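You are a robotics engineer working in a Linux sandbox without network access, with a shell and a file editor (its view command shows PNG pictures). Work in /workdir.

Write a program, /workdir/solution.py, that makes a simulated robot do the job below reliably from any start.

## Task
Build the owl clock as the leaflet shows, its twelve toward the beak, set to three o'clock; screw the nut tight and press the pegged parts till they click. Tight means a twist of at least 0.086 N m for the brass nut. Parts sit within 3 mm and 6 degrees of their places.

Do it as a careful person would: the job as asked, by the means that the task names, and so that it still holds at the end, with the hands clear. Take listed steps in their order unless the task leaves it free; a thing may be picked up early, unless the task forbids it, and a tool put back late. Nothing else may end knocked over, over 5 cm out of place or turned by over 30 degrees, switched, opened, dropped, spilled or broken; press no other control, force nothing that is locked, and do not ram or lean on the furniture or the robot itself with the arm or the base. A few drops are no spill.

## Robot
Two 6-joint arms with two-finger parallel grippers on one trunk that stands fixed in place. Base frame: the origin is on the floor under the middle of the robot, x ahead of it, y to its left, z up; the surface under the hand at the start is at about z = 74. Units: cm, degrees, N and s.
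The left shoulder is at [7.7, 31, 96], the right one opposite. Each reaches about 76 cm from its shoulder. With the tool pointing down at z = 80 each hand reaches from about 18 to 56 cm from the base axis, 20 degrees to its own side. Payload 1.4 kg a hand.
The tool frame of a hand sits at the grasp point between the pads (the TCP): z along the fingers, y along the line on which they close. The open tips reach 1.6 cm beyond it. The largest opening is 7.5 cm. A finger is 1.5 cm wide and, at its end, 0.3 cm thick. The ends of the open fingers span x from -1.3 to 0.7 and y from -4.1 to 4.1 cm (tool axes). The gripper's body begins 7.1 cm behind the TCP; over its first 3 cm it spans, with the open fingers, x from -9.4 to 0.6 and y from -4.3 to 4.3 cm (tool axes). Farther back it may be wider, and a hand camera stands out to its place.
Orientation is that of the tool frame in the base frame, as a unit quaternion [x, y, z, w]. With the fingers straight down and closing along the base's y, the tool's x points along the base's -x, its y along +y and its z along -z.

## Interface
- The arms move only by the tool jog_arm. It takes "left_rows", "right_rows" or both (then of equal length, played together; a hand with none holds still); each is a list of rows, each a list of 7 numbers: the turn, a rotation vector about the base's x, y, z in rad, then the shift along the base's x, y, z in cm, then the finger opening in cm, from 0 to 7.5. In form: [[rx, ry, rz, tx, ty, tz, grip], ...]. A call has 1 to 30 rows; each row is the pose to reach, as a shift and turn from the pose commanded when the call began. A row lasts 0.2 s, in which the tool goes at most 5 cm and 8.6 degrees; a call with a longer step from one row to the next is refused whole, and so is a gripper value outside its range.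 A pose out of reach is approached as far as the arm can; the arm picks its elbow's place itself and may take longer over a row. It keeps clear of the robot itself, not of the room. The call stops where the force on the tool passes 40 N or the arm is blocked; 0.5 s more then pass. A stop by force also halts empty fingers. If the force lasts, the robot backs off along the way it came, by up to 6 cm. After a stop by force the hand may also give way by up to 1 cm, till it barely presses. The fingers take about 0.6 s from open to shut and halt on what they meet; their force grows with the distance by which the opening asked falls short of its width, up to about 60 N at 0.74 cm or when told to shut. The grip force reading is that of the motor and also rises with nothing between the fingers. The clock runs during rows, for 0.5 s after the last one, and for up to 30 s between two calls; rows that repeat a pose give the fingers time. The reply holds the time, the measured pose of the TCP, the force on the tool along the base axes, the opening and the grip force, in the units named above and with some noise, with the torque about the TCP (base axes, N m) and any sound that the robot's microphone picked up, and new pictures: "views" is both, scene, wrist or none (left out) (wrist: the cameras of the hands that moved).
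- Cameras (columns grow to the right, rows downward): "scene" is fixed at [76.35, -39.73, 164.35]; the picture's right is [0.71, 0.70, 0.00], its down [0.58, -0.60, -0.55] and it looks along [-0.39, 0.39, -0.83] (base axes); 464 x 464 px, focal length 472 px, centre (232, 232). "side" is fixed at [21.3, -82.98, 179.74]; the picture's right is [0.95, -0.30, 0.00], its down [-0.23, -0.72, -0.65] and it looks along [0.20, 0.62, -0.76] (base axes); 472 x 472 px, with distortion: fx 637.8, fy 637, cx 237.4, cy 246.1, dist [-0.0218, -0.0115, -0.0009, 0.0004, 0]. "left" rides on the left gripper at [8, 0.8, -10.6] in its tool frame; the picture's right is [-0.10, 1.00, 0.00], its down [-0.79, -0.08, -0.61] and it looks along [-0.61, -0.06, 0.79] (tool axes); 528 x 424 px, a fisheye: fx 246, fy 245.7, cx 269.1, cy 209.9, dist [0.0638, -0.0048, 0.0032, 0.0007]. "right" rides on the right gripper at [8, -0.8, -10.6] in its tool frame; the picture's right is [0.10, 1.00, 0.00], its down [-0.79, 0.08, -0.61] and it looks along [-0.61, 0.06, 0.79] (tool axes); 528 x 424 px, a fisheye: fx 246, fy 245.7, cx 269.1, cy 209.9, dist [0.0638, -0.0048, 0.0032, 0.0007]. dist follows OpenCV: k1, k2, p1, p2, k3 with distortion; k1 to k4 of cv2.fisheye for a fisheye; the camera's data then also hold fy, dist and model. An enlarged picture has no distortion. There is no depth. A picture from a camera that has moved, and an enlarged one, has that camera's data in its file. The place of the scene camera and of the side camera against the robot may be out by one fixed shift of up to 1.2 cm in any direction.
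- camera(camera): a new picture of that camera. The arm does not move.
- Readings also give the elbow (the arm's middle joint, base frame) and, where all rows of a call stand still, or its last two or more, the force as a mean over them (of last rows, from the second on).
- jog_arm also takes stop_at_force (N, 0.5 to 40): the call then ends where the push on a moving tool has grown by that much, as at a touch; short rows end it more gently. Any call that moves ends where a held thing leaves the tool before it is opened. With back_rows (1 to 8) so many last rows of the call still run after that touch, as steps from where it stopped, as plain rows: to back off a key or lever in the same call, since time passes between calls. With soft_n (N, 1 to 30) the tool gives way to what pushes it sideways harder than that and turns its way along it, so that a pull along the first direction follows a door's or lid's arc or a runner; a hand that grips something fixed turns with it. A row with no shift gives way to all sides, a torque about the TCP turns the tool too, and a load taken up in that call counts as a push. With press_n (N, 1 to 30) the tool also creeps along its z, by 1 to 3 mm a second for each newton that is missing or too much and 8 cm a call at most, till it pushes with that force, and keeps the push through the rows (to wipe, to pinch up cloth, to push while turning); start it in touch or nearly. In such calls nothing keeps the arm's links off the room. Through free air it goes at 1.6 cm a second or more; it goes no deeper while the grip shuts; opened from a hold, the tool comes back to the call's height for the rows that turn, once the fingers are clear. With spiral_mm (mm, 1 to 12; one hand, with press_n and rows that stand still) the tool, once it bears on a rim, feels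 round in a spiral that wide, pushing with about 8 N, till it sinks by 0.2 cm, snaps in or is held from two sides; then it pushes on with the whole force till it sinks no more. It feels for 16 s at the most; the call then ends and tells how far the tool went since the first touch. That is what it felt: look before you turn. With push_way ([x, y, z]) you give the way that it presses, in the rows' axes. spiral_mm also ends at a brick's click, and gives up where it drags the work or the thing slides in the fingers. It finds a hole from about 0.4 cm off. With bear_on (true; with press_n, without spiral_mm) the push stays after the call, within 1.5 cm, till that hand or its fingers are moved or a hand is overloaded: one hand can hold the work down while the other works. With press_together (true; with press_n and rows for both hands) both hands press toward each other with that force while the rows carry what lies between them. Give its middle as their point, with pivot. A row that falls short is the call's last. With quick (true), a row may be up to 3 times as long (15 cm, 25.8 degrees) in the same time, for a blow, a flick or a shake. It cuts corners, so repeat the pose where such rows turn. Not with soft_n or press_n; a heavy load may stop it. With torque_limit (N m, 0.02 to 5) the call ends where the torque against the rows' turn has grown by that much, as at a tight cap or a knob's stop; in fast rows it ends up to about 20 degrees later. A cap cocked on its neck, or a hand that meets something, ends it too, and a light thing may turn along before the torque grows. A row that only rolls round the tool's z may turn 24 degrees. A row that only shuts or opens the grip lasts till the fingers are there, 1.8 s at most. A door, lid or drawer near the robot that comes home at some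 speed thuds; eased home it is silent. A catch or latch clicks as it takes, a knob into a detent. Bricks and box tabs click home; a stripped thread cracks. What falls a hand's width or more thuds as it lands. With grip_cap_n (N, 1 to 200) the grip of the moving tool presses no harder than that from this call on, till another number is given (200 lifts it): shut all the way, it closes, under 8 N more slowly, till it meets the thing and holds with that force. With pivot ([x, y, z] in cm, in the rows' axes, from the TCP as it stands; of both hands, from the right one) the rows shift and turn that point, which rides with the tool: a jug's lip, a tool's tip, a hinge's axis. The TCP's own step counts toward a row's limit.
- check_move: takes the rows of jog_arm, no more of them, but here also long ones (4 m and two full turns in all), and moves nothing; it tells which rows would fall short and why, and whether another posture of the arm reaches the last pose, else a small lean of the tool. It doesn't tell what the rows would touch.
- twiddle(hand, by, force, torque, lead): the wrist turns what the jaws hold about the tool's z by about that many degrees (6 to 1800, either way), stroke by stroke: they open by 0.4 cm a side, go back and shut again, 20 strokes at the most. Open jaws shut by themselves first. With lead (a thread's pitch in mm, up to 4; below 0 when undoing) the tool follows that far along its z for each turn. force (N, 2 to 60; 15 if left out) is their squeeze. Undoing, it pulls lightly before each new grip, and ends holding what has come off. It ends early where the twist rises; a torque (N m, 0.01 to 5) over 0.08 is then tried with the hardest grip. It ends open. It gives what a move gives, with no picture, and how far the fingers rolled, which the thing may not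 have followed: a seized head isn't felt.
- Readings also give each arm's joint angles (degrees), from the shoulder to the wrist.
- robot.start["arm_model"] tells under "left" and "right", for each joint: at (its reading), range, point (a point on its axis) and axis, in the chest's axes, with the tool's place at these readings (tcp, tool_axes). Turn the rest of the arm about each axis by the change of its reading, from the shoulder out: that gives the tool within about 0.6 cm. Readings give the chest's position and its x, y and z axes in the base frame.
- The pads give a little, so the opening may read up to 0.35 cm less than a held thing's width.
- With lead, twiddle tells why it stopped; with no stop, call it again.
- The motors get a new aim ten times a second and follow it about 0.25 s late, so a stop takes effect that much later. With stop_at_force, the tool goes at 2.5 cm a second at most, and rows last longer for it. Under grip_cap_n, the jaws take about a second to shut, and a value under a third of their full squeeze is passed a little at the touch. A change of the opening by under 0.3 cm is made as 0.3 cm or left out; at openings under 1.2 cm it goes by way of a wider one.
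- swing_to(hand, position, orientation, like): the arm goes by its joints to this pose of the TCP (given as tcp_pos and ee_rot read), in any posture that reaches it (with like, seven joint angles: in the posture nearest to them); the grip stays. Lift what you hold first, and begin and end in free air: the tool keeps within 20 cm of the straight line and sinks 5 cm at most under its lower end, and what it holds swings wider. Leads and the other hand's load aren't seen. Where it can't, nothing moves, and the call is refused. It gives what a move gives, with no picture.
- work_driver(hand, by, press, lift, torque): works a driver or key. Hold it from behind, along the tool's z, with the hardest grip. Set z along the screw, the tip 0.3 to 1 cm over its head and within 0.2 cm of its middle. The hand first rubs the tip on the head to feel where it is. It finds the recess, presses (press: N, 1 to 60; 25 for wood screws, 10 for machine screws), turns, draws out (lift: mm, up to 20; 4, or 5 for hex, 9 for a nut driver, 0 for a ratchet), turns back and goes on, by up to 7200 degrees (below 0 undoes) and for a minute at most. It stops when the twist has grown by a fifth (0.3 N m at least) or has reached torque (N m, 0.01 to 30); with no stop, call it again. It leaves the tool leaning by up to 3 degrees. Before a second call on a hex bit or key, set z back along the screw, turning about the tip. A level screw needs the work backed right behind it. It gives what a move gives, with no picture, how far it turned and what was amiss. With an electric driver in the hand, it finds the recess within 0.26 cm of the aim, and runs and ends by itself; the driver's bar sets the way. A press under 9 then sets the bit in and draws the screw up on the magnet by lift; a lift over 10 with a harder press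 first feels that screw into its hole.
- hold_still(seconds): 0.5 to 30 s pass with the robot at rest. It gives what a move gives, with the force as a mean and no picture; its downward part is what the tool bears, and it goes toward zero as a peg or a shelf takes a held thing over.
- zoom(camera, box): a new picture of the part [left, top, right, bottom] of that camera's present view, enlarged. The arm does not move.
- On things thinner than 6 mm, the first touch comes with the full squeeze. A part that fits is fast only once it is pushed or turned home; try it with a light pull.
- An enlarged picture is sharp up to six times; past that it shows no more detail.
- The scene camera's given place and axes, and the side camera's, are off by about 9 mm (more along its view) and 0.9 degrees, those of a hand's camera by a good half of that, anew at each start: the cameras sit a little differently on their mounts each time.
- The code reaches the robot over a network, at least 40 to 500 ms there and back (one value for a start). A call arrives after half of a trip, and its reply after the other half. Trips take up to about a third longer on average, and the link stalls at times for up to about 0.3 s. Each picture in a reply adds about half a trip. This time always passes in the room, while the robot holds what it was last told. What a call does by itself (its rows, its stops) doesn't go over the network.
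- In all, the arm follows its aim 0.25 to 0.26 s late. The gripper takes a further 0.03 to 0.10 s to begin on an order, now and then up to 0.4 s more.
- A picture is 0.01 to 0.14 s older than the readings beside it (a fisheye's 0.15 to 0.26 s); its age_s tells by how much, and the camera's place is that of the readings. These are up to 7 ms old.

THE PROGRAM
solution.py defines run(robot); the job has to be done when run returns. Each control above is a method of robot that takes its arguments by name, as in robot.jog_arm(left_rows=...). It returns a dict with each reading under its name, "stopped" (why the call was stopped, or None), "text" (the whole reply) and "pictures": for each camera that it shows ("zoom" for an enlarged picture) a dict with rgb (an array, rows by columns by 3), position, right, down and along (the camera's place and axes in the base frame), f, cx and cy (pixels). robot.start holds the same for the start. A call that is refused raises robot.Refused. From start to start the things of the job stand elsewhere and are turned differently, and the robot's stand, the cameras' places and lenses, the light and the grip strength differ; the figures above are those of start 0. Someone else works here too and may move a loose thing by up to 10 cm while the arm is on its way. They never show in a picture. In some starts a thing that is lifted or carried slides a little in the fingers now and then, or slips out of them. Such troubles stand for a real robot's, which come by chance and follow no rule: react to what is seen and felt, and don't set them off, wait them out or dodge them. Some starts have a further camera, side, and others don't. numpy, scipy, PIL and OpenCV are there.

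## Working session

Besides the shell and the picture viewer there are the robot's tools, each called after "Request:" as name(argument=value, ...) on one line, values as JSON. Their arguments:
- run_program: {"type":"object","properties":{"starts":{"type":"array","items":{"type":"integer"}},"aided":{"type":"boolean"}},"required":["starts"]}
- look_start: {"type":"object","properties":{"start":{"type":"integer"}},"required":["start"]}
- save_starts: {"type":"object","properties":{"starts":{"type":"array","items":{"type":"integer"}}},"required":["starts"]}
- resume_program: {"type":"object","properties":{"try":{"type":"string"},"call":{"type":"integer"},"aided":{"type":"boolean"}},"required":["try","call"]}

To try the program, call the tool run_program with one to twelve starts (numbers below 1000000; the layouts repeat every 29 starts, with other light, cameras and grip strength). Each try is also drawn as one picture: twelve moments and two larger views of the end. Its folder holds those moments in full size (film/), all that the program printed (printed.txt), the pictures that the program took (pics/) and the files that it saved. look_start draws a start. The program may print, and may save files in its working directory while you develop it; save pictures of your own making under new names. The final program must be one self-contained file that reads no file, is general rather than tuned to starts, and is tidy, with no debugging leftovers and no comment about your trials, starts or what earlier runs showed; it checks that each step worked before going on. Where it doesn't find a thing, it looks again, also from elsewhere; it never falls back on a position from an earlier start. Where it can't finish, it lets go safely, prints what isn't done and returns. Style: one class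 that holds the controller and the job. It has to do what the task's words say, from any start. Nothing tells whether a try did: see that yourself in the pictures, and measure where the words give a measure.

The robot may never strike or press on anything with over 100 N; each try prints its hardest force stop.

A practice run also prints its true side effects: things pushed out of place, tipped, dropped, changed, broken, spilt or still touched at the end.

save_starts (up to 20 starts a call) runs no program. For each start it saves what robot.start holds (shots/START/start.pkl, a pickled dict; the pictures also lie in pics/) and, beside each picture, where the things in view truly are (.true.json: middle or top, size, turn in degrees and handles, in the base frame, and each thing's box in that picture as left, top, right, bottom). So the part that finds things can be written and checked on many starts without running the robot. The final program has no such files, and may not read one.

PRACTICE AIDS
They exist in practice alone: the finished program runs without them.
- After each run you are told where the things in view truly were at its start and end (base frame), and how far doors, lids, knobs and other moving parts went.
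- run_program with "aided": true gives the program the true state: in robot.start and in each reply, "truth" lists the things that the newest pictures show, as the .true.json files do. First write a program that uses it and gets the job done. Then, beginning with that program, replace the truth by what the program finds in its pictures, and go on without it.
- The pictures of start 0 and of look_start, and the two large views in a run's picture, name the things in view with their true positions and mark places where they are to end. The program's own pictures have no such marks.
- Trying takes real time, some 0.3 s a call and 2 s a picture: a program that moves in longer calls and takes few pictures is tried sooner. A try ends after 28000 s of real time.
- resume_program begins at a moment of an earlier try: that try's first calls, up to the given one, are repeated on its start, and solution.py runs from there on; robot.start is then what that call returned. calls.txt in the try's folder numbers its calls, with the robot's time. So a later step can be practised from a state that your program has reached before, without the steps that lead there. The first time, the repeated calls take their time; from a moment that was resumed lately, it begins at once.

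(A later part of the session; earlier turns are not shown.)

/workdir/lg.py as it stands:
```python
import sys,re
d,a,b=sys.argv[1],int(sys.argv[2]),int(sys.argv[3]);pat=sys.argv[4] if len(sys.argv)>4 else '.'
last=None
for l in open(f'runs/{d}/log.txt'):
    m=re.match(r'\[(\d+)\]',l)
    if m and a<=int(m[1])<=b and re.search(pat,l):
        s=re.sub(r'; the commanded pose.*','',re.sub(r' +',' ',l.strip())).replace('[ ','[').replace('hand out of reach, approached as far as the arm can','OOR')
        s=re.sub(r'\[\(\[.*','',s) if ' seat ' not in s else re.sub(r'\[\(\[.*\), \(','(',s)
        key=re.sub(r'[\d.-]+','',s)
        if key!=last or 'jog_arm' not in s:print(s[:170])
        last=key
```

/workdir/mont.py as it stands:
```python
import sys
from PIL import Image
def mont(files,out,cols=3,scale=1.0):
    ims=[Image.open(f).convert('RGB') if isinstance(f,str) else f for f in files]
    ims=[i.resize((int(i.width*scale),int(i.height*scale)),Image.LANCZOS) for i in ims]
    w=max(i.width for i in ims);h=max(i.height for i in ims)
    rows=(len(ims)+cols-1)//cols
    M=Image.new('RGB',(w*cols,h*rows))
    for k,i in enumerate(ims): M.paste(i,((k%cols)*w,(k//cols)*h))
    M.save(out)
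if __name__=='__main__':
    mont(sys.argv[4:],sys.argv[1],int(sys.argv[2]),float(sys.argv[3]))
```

Request:
run_program(starts=[70,72,67,63,99,59,61,64], aided=true)

```text
start 70: the program ran to its end; ended at 1106 s after 517 calls; force stops 0; side effects: none; picture: runs/043_start70/film.png
truly, at the start (base frame, cm): owl board middle [47.0, 5.1, 75.4], turned 1.0 degrees; clock face middle [52.2, 37.9, 74.7], turned -155.0 degrees; eye disc middle [69.0, -16.6, 74.4], turned -10.0 degrees; eye disc middle [64.1, -6.5, 74.4], turned -64.0 degrees; clock movement middle [37.2, 29.9, 76.6], turned 9.0 degrees; brass nut middle [32.2, 37.8, 74.4], turned 171.0 degrees; hour hand middle [39.2, 51.7, 74.4], turned -135.0 degrees; minute hand middle [30.4, 19.9, 74.4], turned -30.0 degrees; centre cap middle [37.6, 22.4, 74.5], turned 95.0 degrees; owl wing middle [37.2, -36.0, 74.4], turned 102.0 degrees; owl pupil middle [39.4, -27.9, 74.7], turned -76.0 degrees; owl foot middle [38.4, -22.3, 74.5], turned -60.0 degrees; owl wing middle [68.6, -32.9, 74.4], turned -145.0 degrees; owl pupil middle [34.0, -15.1, 74.7], turned 34.0 degrees; owl foot middle [48.2, -16.0, 74.5], turned -87.0 degrees; owl beak middle [47.9, -22.8, 74.6], turned 16.0 degrees
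truly, at the end (base frame, cm): owl board middle [46.6, 5.2, 75.4], turned 0.0 degrees; clock face middle [46.6, 1.2, 77.5], turned 3.0 degrees; eye disc middle [69.0, -16.6, 74.4], turned -10.0 degrees; eye disc middle [64.1, -6.5, 74.4], turned -64.0 degrees; clock movement middle [46.6, 1.9, 77.8], turned 0.0 degrees; brass nut middle [46.6, 1.2, 77.6], turned -129.0 degrees; hour hand middle [48.0, 1.3, 78.5], turned 0.0 degrees; minute hand middle [46.6, 3.3, 79.4], turned 1.0 degrees; centre cap middle [37.6, 22.4, 74.5], turned 95.0 degrees; owl wing middle [37.2, -36.0, 74.4], turned 102.0 degrees; owl pupil middle [39.4, -27.9, 74.7], turned -76.0 degrees; owl foot middle [38.4, -22.3, 74.5], turned -60.0 degrees; owl wing middle [68.6, -32.9, 74.4], turned -145.0 degrees; owl pupil middle [34.0, -15.1, 74.7], turned 34.0 degrees; owl foot middle [48.2, -16.0, 74.5], turned -87.0 degrees; owl beak middle [47.9, -22.8, 74.6], turned 16.0 degrees
[89] Setback: the fingers have missed the movement.
[414] Setback: the hour cannot be put in as it is held.
[517] END {'wing': [], 'foot': [], 'beak': [], 'eye': [], 'pupil': [], 'movement': [[1.2, 0.0]], 'face': [[2.8, 3.0]], 'nut': [[3.2, -129.0]], 'hour': [[4.1, -90.0]], 'minute': [[5.0, 1.0]], 'cap': []}

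start 72: the program ran to its end; ended at 1207 s after 571 calls; force stops 0; side effects: none; picture: runs/043_start72/film.png
truly, at the start (base frame, cm): owl board middle [39.0, 10.0, 75.4], turned -90.0 degrees; clock face middle [44.2, 30.7, 74.7], turned 2.0 degrees; eye disc middle [40.9, -11.0, 74.4], turned 149.0 degrees; eye disc middle [38.0, -20.3, 74.4], turned 133.0 degrees; clock movement middle [30.7, 35.9, 76.6], turned 113.0 degrees; brass nut middle [42.6, 47.3, 74.4], turned -133.0 degrees; hour hand middle [34.8, 47.4, 74.4], turned 73.0 degrees; minute hand middle [57.4, 43.0, 74.4], turned -28.0 degrees; centre cap middle [33.8, 28.2, 74.5], turned -65.0 degrees; owl wing middle [35.1, -36.9, 74.4], turned 26.0 degrees; owl pupil middle [48.8, -15.5, 74.7], turned -116.0 degrees; owl foot middle [24.8, -11.1, 74.5], turned 108.0 degrees; owl wing middle [58.1, -12.7, 74.4], turned -177.0 degrees; owl pupil middle [58.8, -23.9, 74.7], turned 15.0 degrees; owl foot middle [33.4, -8.0, 74.5], turned 173.0 degrees; owl beak middle [30.5, -27.4, 74.6], turned 123.0 degrees
truly, at the end (base frame, cm): owl board middle [39.6, 9.7, 75.4], turned -89.0 degrees; clock face middle [35.6, 9.7, 77.5], turned -88.0 degrees; eye disc middle [40.9, -11.0, 74.4], turned 149.0 degrees; eye disc middle [38.0, -20.3, 74.4], turned 133.0 degrees; clock movement middle [36.3, 9.7, 77.8], turned -89.0 degrees; brass nut middle [35.6, 9.6, 77.6], turned -65.0 degrees; hour hand middle [35.6, 8.3, 78.5], turned -89.0 degrees; minute hand middle [37.7, 9.7, 79.4], turned -89.0 degrees; centre cap middle [33.8, 28.2, 74.5], turned -65.0 degrees; owl wing middle [35.1, -36.9, 74.4], turned 26.0 degrees; owl pupil middle [48.8, -15.5, 74.7], turned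 -116.0 degrees; owl foot middle [24.8, -11.1, 74.5], turned 108.0 degrees; owl wing middle [58.1, -12.7, 74.4], turned -177.0 degrees; owl pupil middle [58.8, -23.9, 74.7], turned 15.0 degrees; owl foot middle [33.4, -8.0, 74.5], turned 173.0 degrees; owl beak middle [30.5, -27.4, 74.6], turned 123.0 degrees
[180] Setback: the movement does not find its peg.
[571] END {'wing': [], 'foot': [], 'beak': [], 'eye': [], 'pupil': [], 'movement': [[1.2, 0.0]], 'face': [[2.8, 1.0]], 'nut': [[3.2, 24.0]], 'hour': [[4.1, -90.0]], 'minute': [[5.0, 0.0]], 'cap': []}

start 67: the program ran to its end; ended at 1294 s after 547 calls; force stops 0; side effects: none; picture: runs/043_start67/film.png
truly, at the start (base frame, cm): owl board middle [41.2, 6.9, 75.4], turned -87.0 degrees; clock face middle [47.4, 54.6, 74.7], turned 62.0 degrees; eye disc middle [33.0, -17.2, 74.4], turned -131.0 degrees; eye disc middle [43.9, -43.6, 74.4], turned -15.0 degrees; clock movement middle [42.6, 27.9, 76.6], turned -115.0 degrees; brass nut middle [29.5, 48.4, 74.4], turned 16.0 degrees; hour hand middle [63.2, 27.3, 74.4], turned 38.0 degrees; minute hand middle [30.7, 25.9, 74.4], turned -82.0 degrees; centre cap middle [36.9, 36.0, 74.5], turned -11.0 degrees; owl wing middle [62.3, 0.1, 74.4], turned 145.0 degrees; owl pupil middle [37.6, -32.7, 74.7], turned 159.0 degrees; owl foot middle [47.4, -21.9, 74.5], turned 101.0 degrees; owl wing middle [69.5, -23.6, 74.4], turned 156.0 degrees; owl pupil middle [49.1, -33.2, 74.7], turned -125.0 degrees; owl foot middle [33.7, -44.5, 74.5], turned 50.0 degrees; owl beak middle [42.6, -31.4, 74.6], turned -59.0 degrees
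truly, at the end (base frame, cm): owl board middle [41.3, 6.6, 75.4], turned -86.0 degrees; clock face middle [37.3, 6.4, 77.5], turned -87.0 degrees; eye disc middle [33.0, -17.2, 74.4], turned -131.0 degrees; eye disc middle [43.9, -43.6, 74.4], turned -15.0 degrees; clock movement middle [38.0, 6.4, 77.8], turned -86.0 degrees; brass nut middle [37.3, 6.4, 77.6], turned 54.0 degrees; hour hand middle [37.4, 5.0, 78.5], turned -86.0 degrees; minute hand middle [39.4, 6.2, 79.4], turned -94.0 degrees; centre cap middle [36.9, 36.0, 74.5], turned -11.0 degrees; owl wing middle [62.3, 0.1, 74.4], turned 145.0 degrees; owl pupil middle [37.6, -32.7, 74.7], turned 159.0 degrees; owl foot middle [47.4, -21.9, 74.5], turned 101.0 degrees; owl wing middle [69.5, -23.6, 74.4], turned 156.0 degrees; owl pupil middle [49.1, -33.2, 74.7], turned -125.0 degrees; owl foot middle [33.7, -44.5, 74.5], turned 50.0 degrees; owl beak middle [42.6, -31.4, 74.6], turned -59.0 degrees
[168] Setback: the movement does not find its peg.
[547] END {'wing': [], 'foot': [], 'beak': [], 'eye': [], 'pupil': [], 'movement': [[1.2, 0.0]], 'face': [[2.8, -1.0]], 'nut': [[3.2, 140.0]], 'hour': [[4.1, -90.0]], 'minute': [[5.0, -8.0]], 'cap': []}

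start 63: the program ran to its end; ended at 1131 s after 589 calls; force stops 0; side effects: none; picture: runs/043_start63/film.png
truly, at the start (base frame, cm): owl board middle [43.2, 20.2, 75.4], turned -91.0 degrees; clock face middle [44.3, 42.8, 74.7], turned -74.0 degrees; eye disc middle [29.8, -11.9, 74.4], turned 67.0 degrees; eye disc middle [55.3, -7.3, 74.4], turned -86.0 degrees; clock movement middle [56.1, 64.8, 76.6], turned 111.0 degrees; brass nut middle [55.1, 48.3, 74.4], turned -47.0 degrees; hour hand middle [30.9, 62.0, 74.4], turned 72.0 degrees; minute hand middle [30.7, 38.1, 74.4], turned 125.0 degrees; centre cap middle [57.6, 43.0, 74.5], turned -112.0 degrees; owl wing middle [57.3, 1.1, 74.4], turned -104.0 degrees; owl pupil middle [38.9, 3.0, 74.7], turned -124.0 degrees; owl foot middle [41.0, -16.9, 74.5], turned -48.0 degrees; owl wing middle [66.2, -6.5, 74.4], turned 94.0 degrees; owl pupil middle [47.1, -7.4, 74.7], turned 140.0 degrees; owl foot middle [35.5, -28.2, 74.5], turned 114.0 degrees; owl beak middle [32.2, 0.0, 74.6], turned 85.0 degrees
truly, at the end (base frame, cm): owl board middle [43.5, 19.9, 75.4], turned -90.0 degrees; clock face middle [39.6, 19.8, 77.5], turned -89.0 degrees; eye disc middle [29.8, -11.9, 74.4], turned 67.0 degrees; eye disc middle [55.3, -7.3, 74.4], turned -86.0 degrees; clock movement middle [40.3, 19.9, 77.8], turned -90.0 degrees; brass nut middle [39.6, 19.9, 77.6], turned 63.0 degrees; hour hand middle [39.6, 18.5, 78.5], turned -90.0 degrees; minute hand middle [41.7, 19.9, 79.4], turned -90.0 degrees; centre cap middle [57.6, 43.0, 74.5], turned -112.0 degrees; owl wing middle [57.3, 1.1, 74.4], turned -104.0 degrees; owl pupil middle [38.9, 3.0, 74.7], turned -124.0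 degrees; owl foot middle [41.0, -16.9, 74.5], turned -48.0 degrees; owl wing middle [66.2, -6.5, 74.4], turned 94.0 degrees; owl pupil middle [47.1, -7.4, 74.7], turned 140.0 degrees; owl foot middle [35.5, -28.2, 74.5], turned 114.0 degrees; owl beak middle [32.2, 0.0, 74.6], turned 85.0 degrees
[81] Setback: the movement is not where it was.
[194] Setback: the movement does not find its peg.
[516] Setback: the fingers have missed the hour.
[589] END {'wing': [], 'foot': [], 'beak': [], 'eye': [], 'pupil': [], 'movement': [[1.2, 0.0]], 'face': [[2.8, 1.0]], 'nut': [[3.2, 153.0]], 'hour': [[4.1, -90.0]], 'minute': [[5.0, 0.0]], 'cap': []}

start 99: the program ran to its end; ended at 1499 s after 731 calls; force stops 0; side effects: none; picture: runs/043_start99/film.png
truly, at the start (base frame, cm): owl board middle [47.0, 5.1, 75.4], turned 1.0 degrees; clock face middle [52.2, 37.9, 74.7], turned -155.0 degrees; eye disc middle [69.0, -16.6, 74.4], turned -10.0 degrees; eye disc middle [64.1, -6.5, 74.4], turned -64.0 degrees; clock movement middle [37.2, 29.9, 76.6], turned 9.0 degrees; brass nut middle [32.2, 37.8, 74.4], turned 171.0 degrees; hour hand middle [39.2, 51.7, 74.4], turned -135.0 degrees; minute hand middle [30.4, 19.9, 74.4], turned -30.0 degrees; centre cap middle [37.6, 22.4, 74.5], turned 95.0 degrees; owl wing middle [37.2, -36.0, 74.4], turned 102.0 degrees; owl pupil middle [39.4, -27.9, 74.7], turned -76.0 degrees; owl foot middle [38.4, -22.3, 74.5], turned -60.0 degrees; owl wing middle [68.6, -32.9, 74.4], turned -145.0 degrees; owl pupil middle [34.0, -15.1, 74.7], turned 34.0 degrees; owl foot middle [48.2, -16.0, 74.5], turned -87.0 degrees; owl beak middle [47.9, -22.8, 74.6], turned 16.0 degrees
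truly, at the end (base frame, cm): owl board middle [51.8, 10.4, 75.4], turned -16.0 degrees; clock face middle [50.7, 6.5, 77.5], turned -15.0 degrees; eye disc middle [69.0, -16.6, 74.4], turned -10.0 degrees; eye disc middle [64.1, -6.5, 74.4], turned -64.0 degrees; clock movement middle [50.9, 7.3, 77.8], turned -15.0 degrees; brass nut middle [50.7, 6.6, 77.6], turned -108.0 degrees; hour hand middle [52.0, 6.5, 78.5], turned -7.0 degrees; minute hand middle [51.3, 8.6, 79.4], turned -16.0 degrees; centre cap middle [37.6, 22.4, 74.5], turned 95.0 degrees; owl wing middle [37.2, -36.0, 74.4], turned 102.0 degrees; owl pupil middle [39.4, -27.9, 74.7], turned -76.0 degrees; owl foot middle [38.4, -22.3, 74.5], turned -60.0 degrees; owl wing middle [68.6, -32.9, 74.4], turned -145.0 degrees; owl pupil middle [34.0, -15.1, 74.7], turned 34.0 degrees; owl foot middle [48.2, -16.0, 74.5], turned -87.0 degrees; owl beak middle [47.9, -22.8, 74.6], turned 16.0 degrees
[193] Setback: the movement does not find its peg.
[252] Setback: the movement has not gone onto its peg.
[731] END {'wing': [], 'foot': [], 'beak': [], 'eye': [], 'pupil': [], 'movement': [[1.2, 1.0]], 'face': [[2.8, 1.0]], 'nut': [[3.2, -92.0]], 'hour': [[4.1, -81.0]], 'minute': [[5.0, 0.0]], 'cap': []}

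start 59: the program ran to its end; ended at 1326 s after 619 calls; force stops 0; side effects: none; picture: runs/043_start59/film.png
truly, at the start (base frame, cm): owl board middle [53.4, 12.1, 75.4], turned -84.0 degrees; clock face middle [53.0, 42.1, 74.7], turned -84.0 degrees; eye disc middle [66.6, -9.4, 74.4], turned 117.0 degrees; eye disc middle [49.1, -7.2, 74.4], turned -80.0 degrees; clock movement middle [41.2, 49.8, 76.6], turned 17.0 degrees; brass nut middle [38.2, 37.0, 74.4], turned -80.0 degrees; hour hand middle [50.1, 56.3, 74.4], turned 164.0 degrees; minute hand middle [70.0, 33.4, 74.4], turned 103.0 degrees; centre cap middle [30.7, 43.0, 74.5], turned 28.0 degrees; owl wing middle [39.3, -15.0, 74.4], turned 170.0 degrees; owl pupil middle [47.8, -17.6, 74.7], turned 21.0 degrees; owl foot middle [48.8, -35.2, 74.5], turned 152.0 degrees; owl wing middle [37.3, -31.6, 74.4], turned -86.0 degrees; owl pupil middle [32.3, -17.6, 74.7], turned 38.0 degrees; owl foot middle [57.3, -6.5, 74.5], turned -89.0 degrees; owl beak middle [54.4, -28.7, 74.6], turned 134.0 degrees
truly, at the end (base frame, cm): owl board middle [53.4, 12.0, 75.4], turned -84.0 degrees; clock face middle [49.5, 11.5, 77.5], turned -84.0 degrees; eye disc middle [66.6, -9.4, 74.4], turned 117.0 degrees; eye disc middle [49.1, -7.2, 74.4], turned -80.0 degrees; clock movement middle [50.1, 11.6, 77.8], turned -84.0 degrees; brass nut middle [49.4, 11.6, 77.6], turned -21.0 degrees; hour hand middle [49.6, 10.2, 78.5], turned -84.0 degrees; minute hand middle [51.5, 11.8, 79.4], turned -84.0 degrees; centre cap middle [30.7, 43.0, 74.5], turned 28.0 degrees; owl wing middle [39.3, -15.0, 74.4], turned 170.0 degrees; owl pupil middle [47.8, -17.6, 74.7], turned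 21.0 degrees; owl foot middle [48.8, -35.2, 74.5], turned 152.0 degrees; owl wing middle [37.3, -31.6, 74.4], turned -86.0 degrees; owl pupil middle [32.3, -17.6, 74.7], turned 38.0 degrees; owl foot middle [57.3, -6.5, 74.5], turned -89.0 degrees; owl beak middle [54.4, -28.7, 74.6], turned 134.0 degrees
[185] Setback: the movement does not find its peg.
[206] Setback: the fingers have missed the movement.
[208] Setback: the movement is not where it was.
[233] Setback: the movement has left the fingers.
[619] END {'wing': [], 'foot': [], 'beak': [], 'eye': [], 'pupil': [], 'movement': [[1.2, 0.0]], 'face': [[2.8, 0.0]], 'nut': [[3.2, 63.0]], 'hour': [[4.1, -90.0]], 'minute': [[5.0, 0.0]], 'cap': []}

start 61: the program ran to its end; ended at 1549 s after 752 calls; force stops 0; side effects: none; picture: runs/043_start61/film.png
truly, at the start (base frame, cm): owl board middle [46.1, 14.0, 75.4], turned -93.0 degrees; clock face middle [55.1, 37.3, 74.7], turned -147.0 degrees; eye disc middle [38.5, -3.3, 74.4], turned 13.0 degrees; eye disc middle [47.4, -25.0, 74.4], turned 5.0 degrees; clock movement middle [30.4, 33.2, 76.6], turned 173.0 degrees; brass nut middle [43.5, 59.1, 74.4], turned 165.0 degrees; hour hand middle [30.2, 44.3, 74.4], turned -51.0 degrees; minute hand middle [40.3, 51.2, 74.4], turned -22.0 degrees; centre cap middle [35.7, 56.0, 74.5], turned -58.0 degrees; owl wing middle [53.7, -5.2, 74.4], turned -52.0 degrees; owl pupil middle [27.5, -3.7, 74.7], turned -138.0 degrees; owl foot middle [41.8, -18.2, 74.5], turned 15.0 degrees; owl wing middle [60.2, -27.9, 74.4], turned 49.0 degrees; owl pupil middle [34.9, -22.6, 74.7], turned 70.0 degrees; owl foot middle [47.7, -34.5, 74.5], turned -110.0 degrees; owl beak middle [27.8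, 1.7, 74.6], turned -6.0 degrees
truly, at the end (base frame, cm): owl board middle [46.4, 13.9, 75.4], turned -93.0 degrees; clock face middle [42.4, 14.1, 77.5], turned -93.0 degrees; eye disc middle [38.5, -3.3, 74.4], turned 13.0 degrees; eye disc middle [47.4, -25.0, 74.4], turned 5.0 degrees; clock movement middle [43.1, 14.0, 77.8], turned -93.0 degrees; brass nut middle [42.4, 14.1, 77.6], turned 136.0 degrees; hour hand middle [42.5, 12.7, 78.5], turned -85.0 degrees; minute hand middle [40.3, 51.2, 74.4], turned -22.0 degrees; centre cap middle [35.7, 56.0, 74.5], turned -58.0 degrees; owl wing middle [53.7, -5.2, 74.4], turned -52.0 degrees; owl pupil middle [27.5, -3.7, 74.7], turned -138.0 degrees; owl foot middle [41.8, -18.2, 74.5], turned 15.0 degrees; owl wing middle [60.2, -27.9, 74.4], turned 49.0 degrees; owl pupil middle [34.9, -22.6, 74.7], turned 70.0 degrees; owl foot middle [47.7, -34.5, 74.5], turned -110.0 degrees; owl beak middle [27.8, 1.7, 74.6], turned -6.0 degrees
[179] Setback: the movement does not find its peg.
[307] Setback: the movement does not go home, and is taken off again.
[311] Setback: the movement lies a little elsewhere.
[314] Setback: the movement lies a little elsewhere.
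[571] Setback: the hour is not where it was.
[750] GAVE UP hour the hour does not go home [([42.5, 12.7, 78.5], -85.0, 0)]
[752] END {'wing': [], 'foot': [], 'beak': [], 'eye': [], 'pupil': [], 'movement': [[1.2, 0.0]], 'face': [[2.8, 0.0]], 'nut': [[3.2, -131.0]], 'hour': [[4.1, -82.0]], 'minute': [], 'cap': []}

start 64: the program ran to its end; ended at 1131 s after 584 calls; force stops 0; side effects: none; picture: runs/043_start64/film.png
truly, at the start (base frame, cm): owl board middle [46.5, 8.4, 75.4], turned -84.0 degrees; clock face middle [54.6, 34.9, 74.7], turned -174.0 degrees; eye disc middle [37.2, -33.6, 74.4], turned -153.0 degrees; eye disc middle [50.5, -21.1, 74.4], turned 118.0 degrees; clock movement middle [41.1, 34.2, 76.6], turned 90.0 degrees; brass nut middle [36.2, 45.1, 74.4], turned -20.0 degrees; hour hand middle [49.1, 62.1, 74.4], turned 155.0 degrees; minute hand middle [39.7, 27.2, 74.4], turned -138.0 degrees; centre cap middle [54.2, 44.2, 74.5], turned -47.0 degrees; owl wing middle [49.8, -12.6, 74.4], turned -97.0 degrees; owl pupil middle [52.3, -31.1, 74.7], turned -90.0 degrees; owl foot middle [59.9, -11.8, 74.5], turned 91.0 degrees; owl wing middle [66.2, -23.2, 74.4], turned -180.0 degrees; owl pupil middle [65.2, -4.9, 74.7], turned -17.0 degrees; owl foot middle [36.6, -22.6, 74.5], turned -71.0 degrees; owl beak middle [38.2, -8.5, 74.6], turned 28.0 degrees
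truly, at the end (base frame, cm): owl board middle [46.3, 8.4, 75.4], turned -84.0 degrees; clock face middle [42.3, 8.1, 77.5], turned -85.0 degrees; eye disc middle [37.2, -33.6, 74.4], turned -153.0 degrees; eye disc middle [50.5, -21.1, 74.4], turned 118.0 degrees; clock movement middle [43.0, 8.1, 77.8], turned -84.0 degrees; brass nut middle [42.3, 8.0, 77.6], turned 38.0 degrees; hour hand middle [42.5, 6.7, 78.5], turned -85.0 degrees; minute hand middle [44.4, 8.2, 79.4], turned -85.0 degrees; centre cap middle [54.2, 44.2, 74.5], turned -47.0 degrees; owl wing middle [49.8, -12.6, 74.4], turned -97.0 degrees; owl pupil middle [52.3, -31.1, 74.7], turned -90.0 degrees; owl foot middle [59.9, -11.8, 74.5], turned 91.0 degrees; owl wing middle [66.2, -23.2, 74.4], turned -180.0 degrees; owl pupil middle [65.2, -4.9, 74.7], turned -17.0 degrees; owl foot middle [36.6, -22.6, 74.5], turned -71.0 degrees; owl beak middle [38.2, -8.5, 74.6], turned 28.0 degrees
[203] Setback: the movement does not find its peg.
[584] END {'wing': [], 'foot': [], 'beak': [], 'eye': [], 'pupil': [], 'movement': [[1.2, 0.0]], 'face': [[2.8, -1.0]], 'nut': [[3.2, 122.0]], 'hour': [[4.1, -91.0]], 'minute': [[5.0, -1.0]], 'cap': []}
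```

```bash
cd /workdir; grep -h MODE runs/043_start*/log.txt | cut -c1-200; echo; python lg.py 043_start67 500 547 | cut -c1-150; echo; python lg.py 043_start99 625 690 | cut -c1-150; echo; python lg.py 043_start61 535 752 | grep -v "push\|blob" | cut -c1-150
```

```text
[79] MODE {'movement': np.float64(-2.6), 'face': np.float64(-6.5), 'hour': np.int64(-8), 'minute': np.int64(-8)} {'tight': False, 'twist': True, 'skip': {'minute', 'hour'}}
[78] MODE {'movement': np.float64(2.6), 'face': np.float64(6.5), 'hour': np.int64(8), 'minute': np.int64(-8)} {'tight': False, 'twist': False, 'skip': {'minute', 'hour'}}
[79] MODE {'movement': np.float64(-2.6), 'face': np.float64(6.5), 'hour': np.int64(-8), 'minute': np.int64(8)} {'tight': False, 'twist': False, 'skip': {'minute', 'hour'}}
[78] MODE {'movement': np.float64(-2.6), 'face': np.float64(-6.5), 'hour': np.int64(8), 'minute': np.int64(-8)} {'tight': False, 'twist': True, 'skip': {'minute', 'hour'}}
[77] MODE {'movement': np.float64(-2.6), 'face': np.float64(-6.5), 'hour': np.int64(-8), 'minute': np.int64(-8)} {'tight': False, 'twist': True, 'skip': {'minute', 'hour'}}
[77] MODE {'movement': np.float64(-2.6), 'face': np.float64(6.5), 'hour': np.int64(-8), 'minute': np.int64(-8)} {'tight': False, 'twist': False, 'skip': {'minute', 'hour'}}
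[77] MODE {'movement': np.float64(2.6), 'face': np.float64(6.5), 'hour': np.int64(-8), 'minute': np.int64(-8)} {'tight': False, 'twist': True, 'skip': {'hour', 'minute'}}
[92] MODE {'movement': np.float64(2.6), 'face': np.float64(-6.5), 'hour': np.int64(8), 'minute': np.int64(8)} {'tight': False, 'twist': True, 'skip': {'minute', 'hour'}}

[500] gap 1.47 1.57 -0.14
[500] true up 7.58 
[502] true up -0.36 
[504] push 5 [1.4 -1.1 8.2] 79.72
[505] jog_arm None | heard: snap
[505] push 9 [0.9 -1.7 12.6] 79.65
[511] seat hour 0.75 [-0.01 -0.01 0.01 0.06 -0.13 -0.17] 0.02 [([-0.06, -0.05, 4.1, -90.0], 0)]
[511] DONE 12 hour 
[511] CHECKPOINT step12
[511] plan minute left 0.0 0.91 [29.13 25.59 -82.44] False
[517] gripping at [0.2 -0.01 0.09 0.07 0.12 -0.04]
[519] gap 1.5 1.57 -0.18
[521] lifted [-0.04 0.18 0.11 0.11 -0.05 -0.21] [-0.05 0.2 0.09 0.66 -0.09 -0.3 ] [(0.91, 60)]
[534] dip minute 0 5 [-0.05 -0.03] 0 0.02
[540] dip minute 1 2 [0. 0.01] 0 0.65
[541] jog_arm None | heard: snap
[541] slid [-0.04 0.02 -0.04]
[545] seat minute 0.92 [-0.01 0. 0.1 -0.31 -0.06 0.27] 0.04 [([-0.04, -0.12, 5.0, -8.0], 0)]
[545] DONE 13 minute 
[545] CHECKPOINT step13
[547] PRINT END {'wing': [], 'foot': [], 'beak': [], 'eye': [], 'pupil': [], 'movement': [[1.2, 0.0]], 'face': [[2.8, -1.0]], 'nut': [[3.2, 140.0]], '

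[631] dip hour 0 3 [0. 0.03] 0 0.12
[637] dip hour 1 1 [-0.13 -0.01] 0 0.12
[642] dip hour 2 1 [0.07 0.03] 0 0.43
[643] slid [0.03 -0.09 -0.78]
[645] jog_arm None | heard: snap
[645] slid [-0.06 -0.08 0.04]
[649] seat hour 0.66 [-0. 0.01 0.17 0.02 0.01 0.65] -0.04 [([-0.1, 0.04, 4.1, -81.0], 0)]
[649] DONE 12 hour 
[649] CHECKPOINT step12
[649] plan minute left 0.0 0.3 [29.68 18.13 -30.16] False
[654] gripping at [0.16 0.01 0.06 -0.05 -0.06 0.01]
[656] gap 1.44 1.57 -0.18
[658] lifted [-0. 0.18 0.06 -0.04 0.07 0.69] [0.01 0.21 0.02 0.62 -0.22 0.75] [(0.91, 70)]
[671] dip minute 0 4 [0.03 -0.02] 0 0.26
[679] dip minute 1 2 [-0.06 -0.05] 0 0.1
[685] dip minute 2 1 [-0.06 0.01] 0 0.09

[536] surprise board 33.48 0.98 411 [0.22 0.25 -0. -0.03 -0.04 0.39]
[540] gripping at [-0.04 -0.02 -0.01 0.02 -0.03 0.14]
[542] gap 0.62 0.6 0.0
[542] true up -4.86 
[544] true up -0.58 
[551] seat nut 0.87 [0.01 -0. -0.02 -0.07 -0. 0. ] 0.09 [([0.0, 0.04, 3.2, -13.0], 0)]
[553] retake 3.29 [-0.08 0.03 0.18 -0.23 -0.08 -0.14] 
[555] turned 0.08 -15.0 0.07 0 
[556] turned 0.08 -15.0 0.09 0 
[557] turned 0.08 -15.0 0.04 0 
[558] turned 0.07 -15.0 0.08 0 
[559] turned 0.07 -15.0 0.13 0 
[560] turned 0.06 -15.0 0.06 0 
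[561] turned 0.06 -15.0 0.1 0 
[562] turned 0.06 -15.0 0.31 1 
[563] turned 0.05 -5.0 0.31 2 
[568] seat face 0.97 [-0.09 0.02 0. -0.12 0.08 -0.82] 0.06 [([-0.1, 0.04, 2.8, 0.0], 0)]
[568] DONE 11 nut 
[568] CHECKPOINT step11
[568] plan hour left 16.0 1.47 [29.71 45.56 -141.24] False
[571] PRINT Setback: the hour is not where it was.
[574] plan hour left 8.0 1.59 [33.38 52.12 -148.54] False
[579] gripping at [0.04 0.01 -0.05 -0.11 0.01 -0.17]
[581] gap 1.43 1.57 -0.07
[583] lifted [-0.01 0.05 0.12 -0.01 0.17 -0.16] [0. 0.1 0.07 0.23 0.22 -0.16] [(0.14, 14)]
[591] dip hour 0 1 [-0.03 0.01] 0 0.63
[592] slid [0.16 -0.11 -0.82]
[594] slid [0.09 -0.04 -0.08]
[596] on peg? hour (0.97, 371) 0.02 2.29 0.3
[600] seat hour 0.74 [-0.01 -0. 0.03 0.04 -0.09 0.08] 0.01 [([0.03, 0.03, 4.1, -82.0], 0)]
[606] gripping at [-0.08 0.07 -0.06 -0.2 -0.04 -0.05]
[608] gap 1.43 1.57 0.1
[608] true up -8.04 
[610] SLID hour [0.84 0.05 0.06 -0.34 -9. 5.26] 0.32 0.69
[610] true up -6.69 
[612] true up -0.74 
[623] seat hour 0.62 [-0. -0.02 -0.03 0.01 -0.13 6.66] 0.12 [([0.03, 0.03, 4.1, -82.0], 0)]
[629] gripping at [-0.11 -0.13 0.19 0.2 0.05 0.15]
[631] gap 1.43 1.57 0.13
[631] true up -7.91 
[633] SLID hour [0.84 0.07 0.06 -0.02 -9.12 5.82] 0.36 0.71
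[633] true up -6.77 
[635] SLID hour [0.22 0.01 -0.11 0.46 -4.94 0.05] 0.31 0.54
[635] true up -1.21 
[637] true up -0.74 
[648] seat hour 0.62 [0.01 -0.03 0.07 0.09 -0.2 6.69] 0.0 [([0.03, 0.03, 4.1, -82.0], 0)]
[654] gripping at [-0.01 0.01 0.15 -0.03 0.14 0.17]
[656] gap 1.43 1.57 -0.01
[656] true up -8.33 
[658] true up -1.62 
[660] SLID hour [0.82 0.06 0.02 0.28 -8.61 5.82] 0.41 0.67
[660] true up -6.91 
[662] true up -0.81 
[673] seat hour 0.63 [-0.01 -0.02 0.01 0.1 -0.19 6.49] 0.09 [([0.03, 0.03, 4.1, -82.0], 0)]
[679] gripping at [-0.13 0.16 -0.01 -0.18 -0.04 0.09]
[681] gap 1.43 1.57 0.13
[681] true up -8.53 
[683] SLID hour [0.82 0.03 0.08 -0.19 -9.23 5.37] 0.38 0.56
[683] true up -6.53 
[685] true up -1.36 
[687] true up -0.92 
[698] seat hour 0.66 [-0.02 -0.01 -0.1 0.09 -0.25 6.51] 0.17 [([0.03, 0.03, 4.1, -82.0], 0)]
[704] gripping at [-0.04 0. -0.06 -0.2 -0.09 0.12]
[706] gap 1.43 1.57 -0.03
[706] true up -8.27 
[708] true up -1.41 
[710] SLID hour [0.72 0.05 0.19 0.08 -9.75 5.74] 0.34 0.51
[710] true up -6.61 
[712] true up -1.48 
[725] seat hour 0.62 [0.02 -0.04 -0.24 0.21 -0.24 6.46] 0.23 [([0.03, 0.03, 4.1, -82.0], 0)]
[732] gripping at [-0.14 -0.18 0.04 0.01 -0.09 -0.02]
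[734] gap 1.43 1.57 0.11
[734] true up -8.43 
[736] SLID hour [0.81 0.05 0.03 -0.2 -8.88 5.73] 0.34 0.72
[736] true up -6.91 
[738] true up -1.05 
[740] true up -0.73 
[750] PRINT GAVE UP hour the hour does not go home 
[752] PRINT END {'wing': [], 'foot': [], 'beak': [], 'eye': [], 'pupil': [], 'movement': [[1.2, 0.0]], 'face': [[2.8, 0.0]], 'nut': [[3.2, -131.0]], '
```

```bash
cd /workdir; python lg.py 043_start99 70 330 | grep -v "dip movement [1-9]" | cut -c1-150
```

```text
[72] blob [32.52 37.7 ] 5.3 False nut 0.88 True [74.] [32.57 37.73 73.97 -0.08 -0.39 -0. ]
[73] blob [39.66 51.94] 5.1 False hour 1.0 True [74.] [40.53 52.7 73.98 -0.13 -0.13 135.16]
[74] blob [37.72 29.23] 34.8 False movement 0.9 True [74.] [37.74 29.12 73.93 0.28 0.23 9.49]
[74] tab [15.7 0.88 0.75 2. ]
[75] blob [38.03 22.3 ] 2.1 False cap 1.0 True [74.] [38.07 22.34 73.95 0.08 -0.07 0. ]
[76] blob [53. 37.77] 142.8 False face 0.97 True [74.] [52.62 37.9 74. 0.23 0.02 -153.85]
[78] SURVEY board:10.2/-7 pupil:0.6/0 foot:0.7/-0 pupil:0.7/0 wing:0.8/-1 beak:0.8/-0 foot:0.7/-1 minute:0.5/0 eye:0.5/0 eye:0.6/0 wing:0.6/0 nut:0.4/
[78] CHECKPOINT survey
[78] working cost 137.23
[78] after shift 27.69 [-3.93 1.05 0. 0. 0. -24. ] 32.0
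[84] gripping at [0.18 -0.1 -0.13 0.3 0.37 0.39]
[86] gap 6.1 6.04 -0.12
[88] board shifted [-1.26 -0.52 0.1 -0.12 2.24 -3.11] [-0.16 -0.33 0.08 -0.24 2.52 0.55]
[92] MODE {'movement': np.float64(2.6), 'face': np.float64(-6.5), 'hour': np.int64(8), 'minute': np.int64(8)} {'tight': False, 'twist': True, 'skip': 
[92] plan movement left 8.0 0.15 [37.64 29.17 9.4 ] False
[95] tab [15.42 1. 1.14 1.08]
[100] gripping at [-0.03 0. -0.06 0.33 0.18 -0.03]
[102] gap 5.11 5.1 -0.17
[104] lifted [-0.02 0.18 0.02 0.15 0.42 -0.15] [0. 0.2 -0.01 -0.12 0.36 -0.08] [(0.89, 180)]
[114] dip movement 0 2 [-0.01 0.02] 0 0.08
[193] PRINT Setback: the movement does not find its peg.
[204] blob [40.43 -3.75] 41.2 True movement 0.83 True [74.] [40.06 -3.96 74.02 0.1 0.64 -129.45]
[204] tab [2. 1.45 1.13 20.19]
[204] plan movement left 0.0 0.25 [40.07 -3.97 140.55] False
[206] tab [15.36 1.26 1.87 1.2 ]
[210] gripping at [-0.01 0.02 -0.01 0.03 -0.07 0.05]
[212] gap 5.14 5.1 0.04
[214] lifted [-0. -0.04 0.05 0.04 0.12 -0.37] [-0. -0.04 0.06 -0.4 0.15 -0.49] [(0.95, 200)]
[225] dip movement 0 1 [-0. 0.01] 0 0.24
[235] push 5 [7.3 -3. 11.7] 77.99
[236] push 9 [-2.9 1.3 12.4] 77.87
[237] push 13 [4. -0.6 16.8] 77.81
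[238] push 17 [3.3 -1.1 19.9] 77.63
[239] push 21 [3.6 -2.4 26. ] 77.47
[241] worked 3 0.33 
[242] worked -6 0.45 
[243] worked 3 0.35 
[244] push 5 [4.9 -1.6 9.4] 77.95
[245] push 9 [0.6 -0.3 13.1] 77.87
[246] push 13 [5.2 -2.9 18.4] 77.8
[247] push 17 [3.2 -0.6 21.3] 77.63
[248] push 21 [0. 1. 24.3] 77.46
[249] push 25 [-0.4 0.9 28.2] 77.08
[251] SLID movement [0.1 -0.01 0.1 0.57 -7.75 0.15] 0.63 0.88
[252] on peg? movement (0.94, 392) 0.23 0.22 0.3
[252] PRINT Setback: the movement has not gone onto its peg.
[263] blob [40.51 -3.94] 40.7 True movement 0.79 True [74.] [40.16 -4.21 73.99 0.45 0.32 -39.37]
[263] tab [1.37 0.95 20.78 2. ]
[263] plan movement left 8.0 0.36 [40.15 -4.21 140.64] False
[265] tab [26.39 1.41 8.36 1.21]
[269] gripping at [0.05 0.11 0.03 -0.1 0.1 -0.12]
[271] gap 5.11 5.1 -0.08
[273] lifted [0.02 -0.06 0.17 -0.05 0.21 0.36] [0.03 -0.04 0.19 0.55 -0.1 0.32] [(0.39, 93)]
[284] dip movement 0 3 [-0.04 0.04] 0 0.12
```

```bash
cd /workdir; awk -F'[][]' '$2+0>=585 && $2+0<=625' runs/043_start61/log.txt | cut -c1-200; grep -h "heard" runs/04[123]_start*/log.txt | sed 's/.*heard/heard/' | cut -c1-60 | sort | uniq -c; sed -n 590,598p runs/043_start61/calls.txt | cut -c1-200
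```

```text
[591] dip hour 0 1 [-0.03  0.01] 0 0.63
[592] slid [ 0.16 -0.11 -0.82]
[594] slid [ 0.09 -0.04 -0.08]
[596] on peg? hour (0.97, 371) 0.02 2.29 0.3
[600] seat hour 0.74 [-0.01 -0.    0.03  0.04 -0.09  0.08] 0.01 [([0.03, 0.03, 4.1, -82.0], 0)]
[606] gripping at [-0.08  0.07 -0.06 -0.2  -0.04 -0.05]
[608] gap 1.43 1.57 0.1
[608] true up -8.04 [([0.03, 0.03, 4.1, -82.0], 0)]
[610] SLID hour [ 0.84  0.05  0.06 -0.34 -9.    5.26] 0.32 0.69
[610] true up -6.69 [([0.03, 0.05, 4.1, -83.0], 0)]
[612] true up -0.74 [([0.03, 0.05, 4.1, -83.0], 0)]
[614] push 5 [-0.8  0.7  9.3] 79.81
[615] push 9 [ 0.   0.2 13.4] 79.78
[616] push 13 [ 1.8 -0.9 17.7] 79.73
[617] push 17 [ 1.1  0.4 21.5] 79.68
[623] seat hour 0.62 [-0.   -0.02 -0.03  0.01 -0.13  6.66] 0.12 [([0.03, 0.03, 4.1, -82.0], 0)]
    197 heard: snap
      1 heard: snap / stopped in row 5 (left hand): the arm was bloc
590 1296.9 s jog_arm
591 1299.1 s jog_arm
592 1301.3 s jog_arm
593 1302.7 s jog_arm
594 1304.5 s jog_arm
595 1304.8 s zoom
596 1305.7 s camera
597 1307.2 s jog_arm
598 1309.1 s jog_arm
```

```bash
cd /workdir; for d in runs/043_start*; do echo "== $d"; awk '/DONE 9/{exit} /dip movement|worked|snap|Setback|plan movement|seat movement|on peg/{print}' $d/log.txt | sed -E 's/ +/ /g; s/\[\(.*//' | awk '/dip movement/{printf "d%s ", $NF; next} {print}' | cut -c1-150; done; ls runs/043_start99/fits | awk -F_ '$1+0>=214 && $1+0<=300' | grep movement.jpg | tr '\n' ' '
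```

```text
== runs/043_start59
[79] plan movement left 8.0 0.09 [40.58 49.15 16.62] False
d0.21 d0.22 d0.23 d0.23 d0.22 d0.23 d0.21 d0.23 d0.18 d0.22 d0.23 d0.23 [185] PRINT Setback: the movement does not find its peg.
[195] plan movement left 0.0 0.82 [ 33.79 16.04 159.96] False
[206] PRINT Setback: the fingers have missed the movement.
[206] plan movement left 16.0 1.21 [ 33.87 16.03 160.13] False
[208] PRINT Setback: the movement is not where it was.
[223] plan movement left 8.0 1.59 [ 30.11 18.03 169.81] False
[233] PRINT Setback: the movement has left the fingers.
[237] plan movement left 0.0 2.29 [ 35.55 15.86 -173.87] False
d0.51 [259] jog_arm None | heard: snap
[265] seat movement 0.9 [-0.01 -0.05 0.11 -0.43 -0.01 0.05] 0.05 
== runs/043_start61
[78] plan movement left 8.0 0.09 [ 30.85 34.22 173.57] False
d0.02 d0.06 d0.05 d0.04 d0.07 d0.07 d0.05 d0.08 d0.08 d0.07 d0.1 d0.1 [179] PRINT Setback: the movement does not find its peg.
[189] plan movement left 0.0 1.75 [ 31.98 25.78 -39.69] False
d0.09 d0.1 d0.12 d0.04 d0.41 [253] worked 3 0.33 
[253] worked -6 0.33 
[253] worked 3 0.33 
[262] on peg? movement (0.98, 410) 0.13 0.34 0.3
[266] seat movement 0.53 [ 0.02 -0.02 -0.16 -0.05 -0.08 -0.03] 0.29 
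[286] seat movement 0.61 [ 0.02 -0.06 0.04 -0.07 -0.55 0.09] 0.14 
[307] seat movement 0.61 [ 0.02 -0.08 0.01 -0.12 -0.42 0.01] 0.18 
[307] PRINT Setback: the movement does not go home, and is taken off again.
[307] plan movement left 16.0 1.21 [ 42.53 14.58 -93.06] False
[311] PRINT Setback: the movement lies a little elsewhere.
[311] plan movement left 0.0 3.37 [42.64 14.57 86.92] [ 36. 30. -20.]
[314] PRINT Setback: the movement lies a little elsewhere.
[314] plan movement left 8.0 1.59 [ 42.58 14.59 -93.2 ] False
d0.53 [339] jog_arm None | heard: snap
[345] seat movement 0.84 [ 0.02 -0.04 0.15 -0.2 0.2 0.13] -0.07 
== runs/043_start63
[79] plan movement left 39.0 4.59 [ 55.96 65.54 111.01] [48. 54. 40.]
[81] PRINT Setback: the movement is not where it was.
[84] plan movement left 45.0 5.13 [ 51.67 72.47 101.86] [48. 54. 40.]
[106] plan movement left 8.0 0.09 [48.08 53.87 39.86] False
d0.07 d0.05 d0.08 d0.03 d0.05 d0.05 d0.07 d0.05 d0.04 d0.06 d0.06 d0.07 [194] PRINT Setback: the movement does not find its peg.
[205] plan movement left 0.0 0.25 [ 46.1 6.02 139.81] False
d0.48 [231] jog_arm None | heard: snap
[237] seat movement 0.87 [-0.01 0.03 0.12 -0.26 0.07 -0.05] 0.04 
== runs/043_start64
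[78] plan movement left 0.0 3.11 [42.05 34.73 90.24] [ 42. 36. -160.]
[96] plan movement left 8.0 0.09 [ 41.84 36.08 -160.41] False
d0.21 d0.12 d0.12 d0.2 d0.21 d0.2 d0.13 d0.2 d0.23 d0.2 d0.22 d0.23 [203] PRINT Setback: the movement does not find its peg.
[213] plan movement left 0.0 0.25 [ 48. 23.97 -120.14] False
d0.53 [239] worked 3 0.59 
[240] worked -6 0.61 
[241] worked 3 0.6 
[250] on peg? movement (0.97, 414) 0.08 0.54 0.3
[251] jog_arm None | heard: snap
[254] seat movement 0.83 [-0.01 -0.05 0. -0.26 -0.14 0.08] 0.09 
== runs/043_start67
[77] plan movement left 8.0 0.09 [ 42.5 28.09 -115.4 ] False
d0.07 d0.09 d0.05 d0.04 d0.05 d0.08 d0.01 d0.0 d0.02 d0.02 d0.08 d0.05 [168] PRINT Setback: the movement does not find its peg.
[178] plan movement left 0.0 0.25 [ 42.09 22.02 -19.81] False
d-0.03 d0.02 d0.42 [212] jog_arm None | heard: snap
[218] seat movement 0.89 [ 0.01 -0.01 0.01 -0.24 0.09 0.07] 0.07 
== runs/043_start70
[77] plan movement left 8.0 0.41 [37.78 28.96 9.17] False
[89] PRINT Setback: the fingers have missed the movement.
[89] plan movement left 16.0 1.21 [37.46 29.63 7.98] False
d0.22 d0.26 d0.23 d0.26 d0.31 [155] worked 3 0.14 
[155] worked -6 0.14 
[155] worked 3 0.14 
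[164] on peg? movement (0.97, 303) 0.09 0.31 0.3
[168] seat movement 0.78 [-0.03 0.01 -0.16 0.46 -0.06 1.13] 0.32 
[176] jog_arm None | heard: snap
[180] seat movement 0.87 [ 0.02 -0.03 -0.17 0.36 0.18 0.49] 0.16 
== runs/043_start72
[77] plan movement left 0.0 3.1 [ 31.69 36. 112.52] [ 32. 36. 180.]
[95] plan movement left 8.0 0.09 [ 31.89 35.98 -179.86] False
d-0.0 d0.02 d0.02 d0.05 d0.02 d0.01 d0.05 d0.06 d0.06 d0.04 d0.03 d0.06 [180] PRINT Setback: the movement does not find its peg.
[190] plan movement left 0.0 0.25 [54.18 23.9 1.17] False
d0.45 [215] jog_arm None | heard: snap
[221] seat movement 0.9 [-0.01 -0. 0.01 -0.47 -0.11 0.16] 0.08 
== runs/043_start99
[92] plan movement left 8.0 0.15 [37.64 29.17 9.4 ] False
d0.08 d0.12 d0.1 d0.1 d0.11 d0.11 d0.11 d0.11 d0.1 d0.1 d0.24 d0.11 [193] PRINT Setback: the movement does not find its peg.
[204] plan movement left 0.0 0.25 [ 40.07 -3.97 140.55] False
d0.24 d0.52 [241] worked 3 0.33 
[242] worked -6 0.45 
[243] worked 3 0.35 
[252] on peg? movement (0.94, 392) 0.23 0.22 0.3
[252] PRINT Setback: the movement has not gone onto its peg.
[263] plan movement left 8.0 0.36 [ 40.15 -4.21 140.64] False
d0.12 d0.21 d0.23 d0.12 d0.24 d0.26 d0.27 d0.12 d0.27 d0.27 d0.23 d0.62 [381] worked 3 0.69 
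[382] worked -6 0.65 
[383] worked 3 0.69 
[387] jog_arm None | heard: snap
[392] seat movement 0.8 [ 0.04 0.02 0.08 0.52 -0.05 0.07] 0.01 
0214_movement.jpg 0218_movement.jpg 0221_movement.jpg 0229_movement.jpg 0251_movement.jpg 0255_movement.jpg 0260_movement.jpg 0263_movement.jpg 0265_movement.jpg 0267_movement.jpg 0271_movement.jpg 0273_movement.jpg 0276_movement.jpg 0279_movement.jpg 0287_movement.jpg 0295_movement.jpg 
```

```bash
cd /workdir; f=runs/043_start99/fits; g=runs/043_start61/fits; ls $g | awk -F_ '$1+0>=240 && $1+0<=310' | grep "movement.*jpg" | tr '\n' ' '; python mont.py tmp/m.png 3 1 $f/0229_movement.jpg $f/0251_movement.jpg $f/0287_movement.jpg $g/0261_movement.jpg $g/0266_movement_seat.jpg $g/0286_movement_seat.jpg; grep "seat movement" runs/043_start61/log.txt runs/043_start70/log.txt | cut -c1-200;  grep -E "^\[(2[12][0-9]|2[789][0-9])\] (look|mark)" runs/043_start99/notes.txt | cut -c1-200
```

```text
0243_movement.jpg 0261_movement.jpg 0266_movement_seat.jpg 0286_movement_seat.jpg 0307_movement_seat.jpg runs/043_start61/log.txt:[266] seat movement 0.53 [ 0.02 -0.02 -0.16 -0.05 -0.08 -0.03] 0.29 [([-0.03, 0.04, 1.2, 0.0], 5)]
runs/043_start61/log.txt:[286] seat movement 0.61 [ 0.02 -0.06  0.04 -0.07 -0.55  0.09] 0.14 [([-0.03, 0.04, 1.2, 0.0], 5)]
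runs/043_start61/log.txt:[307] seat movement 0.61 [ 0.02 -0.08  0.01 -0.12 -0.42  0.01] 0.18 [([-0.03, 0.04, 1.2, 0.0], 5)]
runs/043_start61/log.txt:[345] seat movement 0.84 [ 0.02 -0.04  0.15 -0.2   0.2   0.13] -0.07 [([-0.03, -0.06, 1.2, 0.0], 0)]
runs/043_start70/log.txt:[168] seat movement 0.78 [-0.03  0.01 -0.16  0.46 -0.06  1.13] 0.32 [([-0.06, 0.05, 1.3, 0.0], 0)]
runs/043_start70/log.txt:[180] seat movement 0.87 [ 0.02 -0.03 -0.17  0.36  0.18  0.49] 0.16 [([-0.06, 0.05, 1.2, 0.0], 0)]
[218] mark board (0.95, 63) [-0.03 -0.01  0.02 -0.12 -0.01 -0.07] [50.96  6.65 -0.28  0.    0.    0.  ] [-0.  0.  0.]
[218] look [(0.36, 71), (0.37, 74), (0.95, 63)] [ 0.    0.   -0.02 -0.55  0.05  0.09]
[221] mark board (0.94, 45) [-0.01 -0.03  0.03  0.   -0.03 -0.09] [50.96  6.65 -0.28  0.    0.    0.  ] [0. 0. 0.]
[221] look [(0.4, 79), (0.36, 71), (0.94, 45)] [-0.02 -0.02  0.01 -0.58  0.17 -0.07]
[229] mark board (0.98, 49) [-0.01 -0.03  0.03 -0.03 -0.04 -0.13] [50.96  6.65 -0.28  0.    0.    0.  ] [0. 0. 0.]
[229] look [(0.86, 181), (0.83, 176), (0.98, 49)] [-0.   -0.01 -0.02 -1.35  0.1   0.11]
[276] mark board (0.81, 72) [ 0.04  0.03  0.04  0.01  0.02 -0.05] [50.97  6.7  -0.28  0.    0.    0.  ] [0.01 0.   0.  ]
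[276] look [(0.32, 73), (0.37, 82), (0.81, 72)] [-0.02 -0.03  0.01  0.52 -0.18 -0.56]
[279] mark board (0.92, 85) [-0.    0.01  0.02 -0.02 -0.05  0.12] [50.97  6.7  -0.28  0.    0.    0.  ] [-0.  0.  0.]
[279] look [(0.45, 101), (0.46, 103), (0.92, 85)] [-0.01 -0.03  0.01  0.45 -0.19 -0.47]
[287] mark board (0.91, 81) [-0.01  0.01  0.01  0.01 -0.03  0.04] [50.97  6.7  -0.28  0.    0.    0.  ] [-0.  0.  0.]
[287] look [(0.42, 94), (0.44, 100), (0.91, 81)] [-0.01 -0.01  0.02  0.64 -0.2  -0.44]
[295] mark board (0.91, 82) [ 0.    0.    0.02 -0.03 -0.03  0.01] [50.97  6.7  -0.28  0.    0.    0.  ] [-0.  0.  0.]
[295] look [(0.42, 93), (0.44, 98), (0.91, 82)] [-0.01 -0.02  0.01  0.79 -0.18 -0.52]
```

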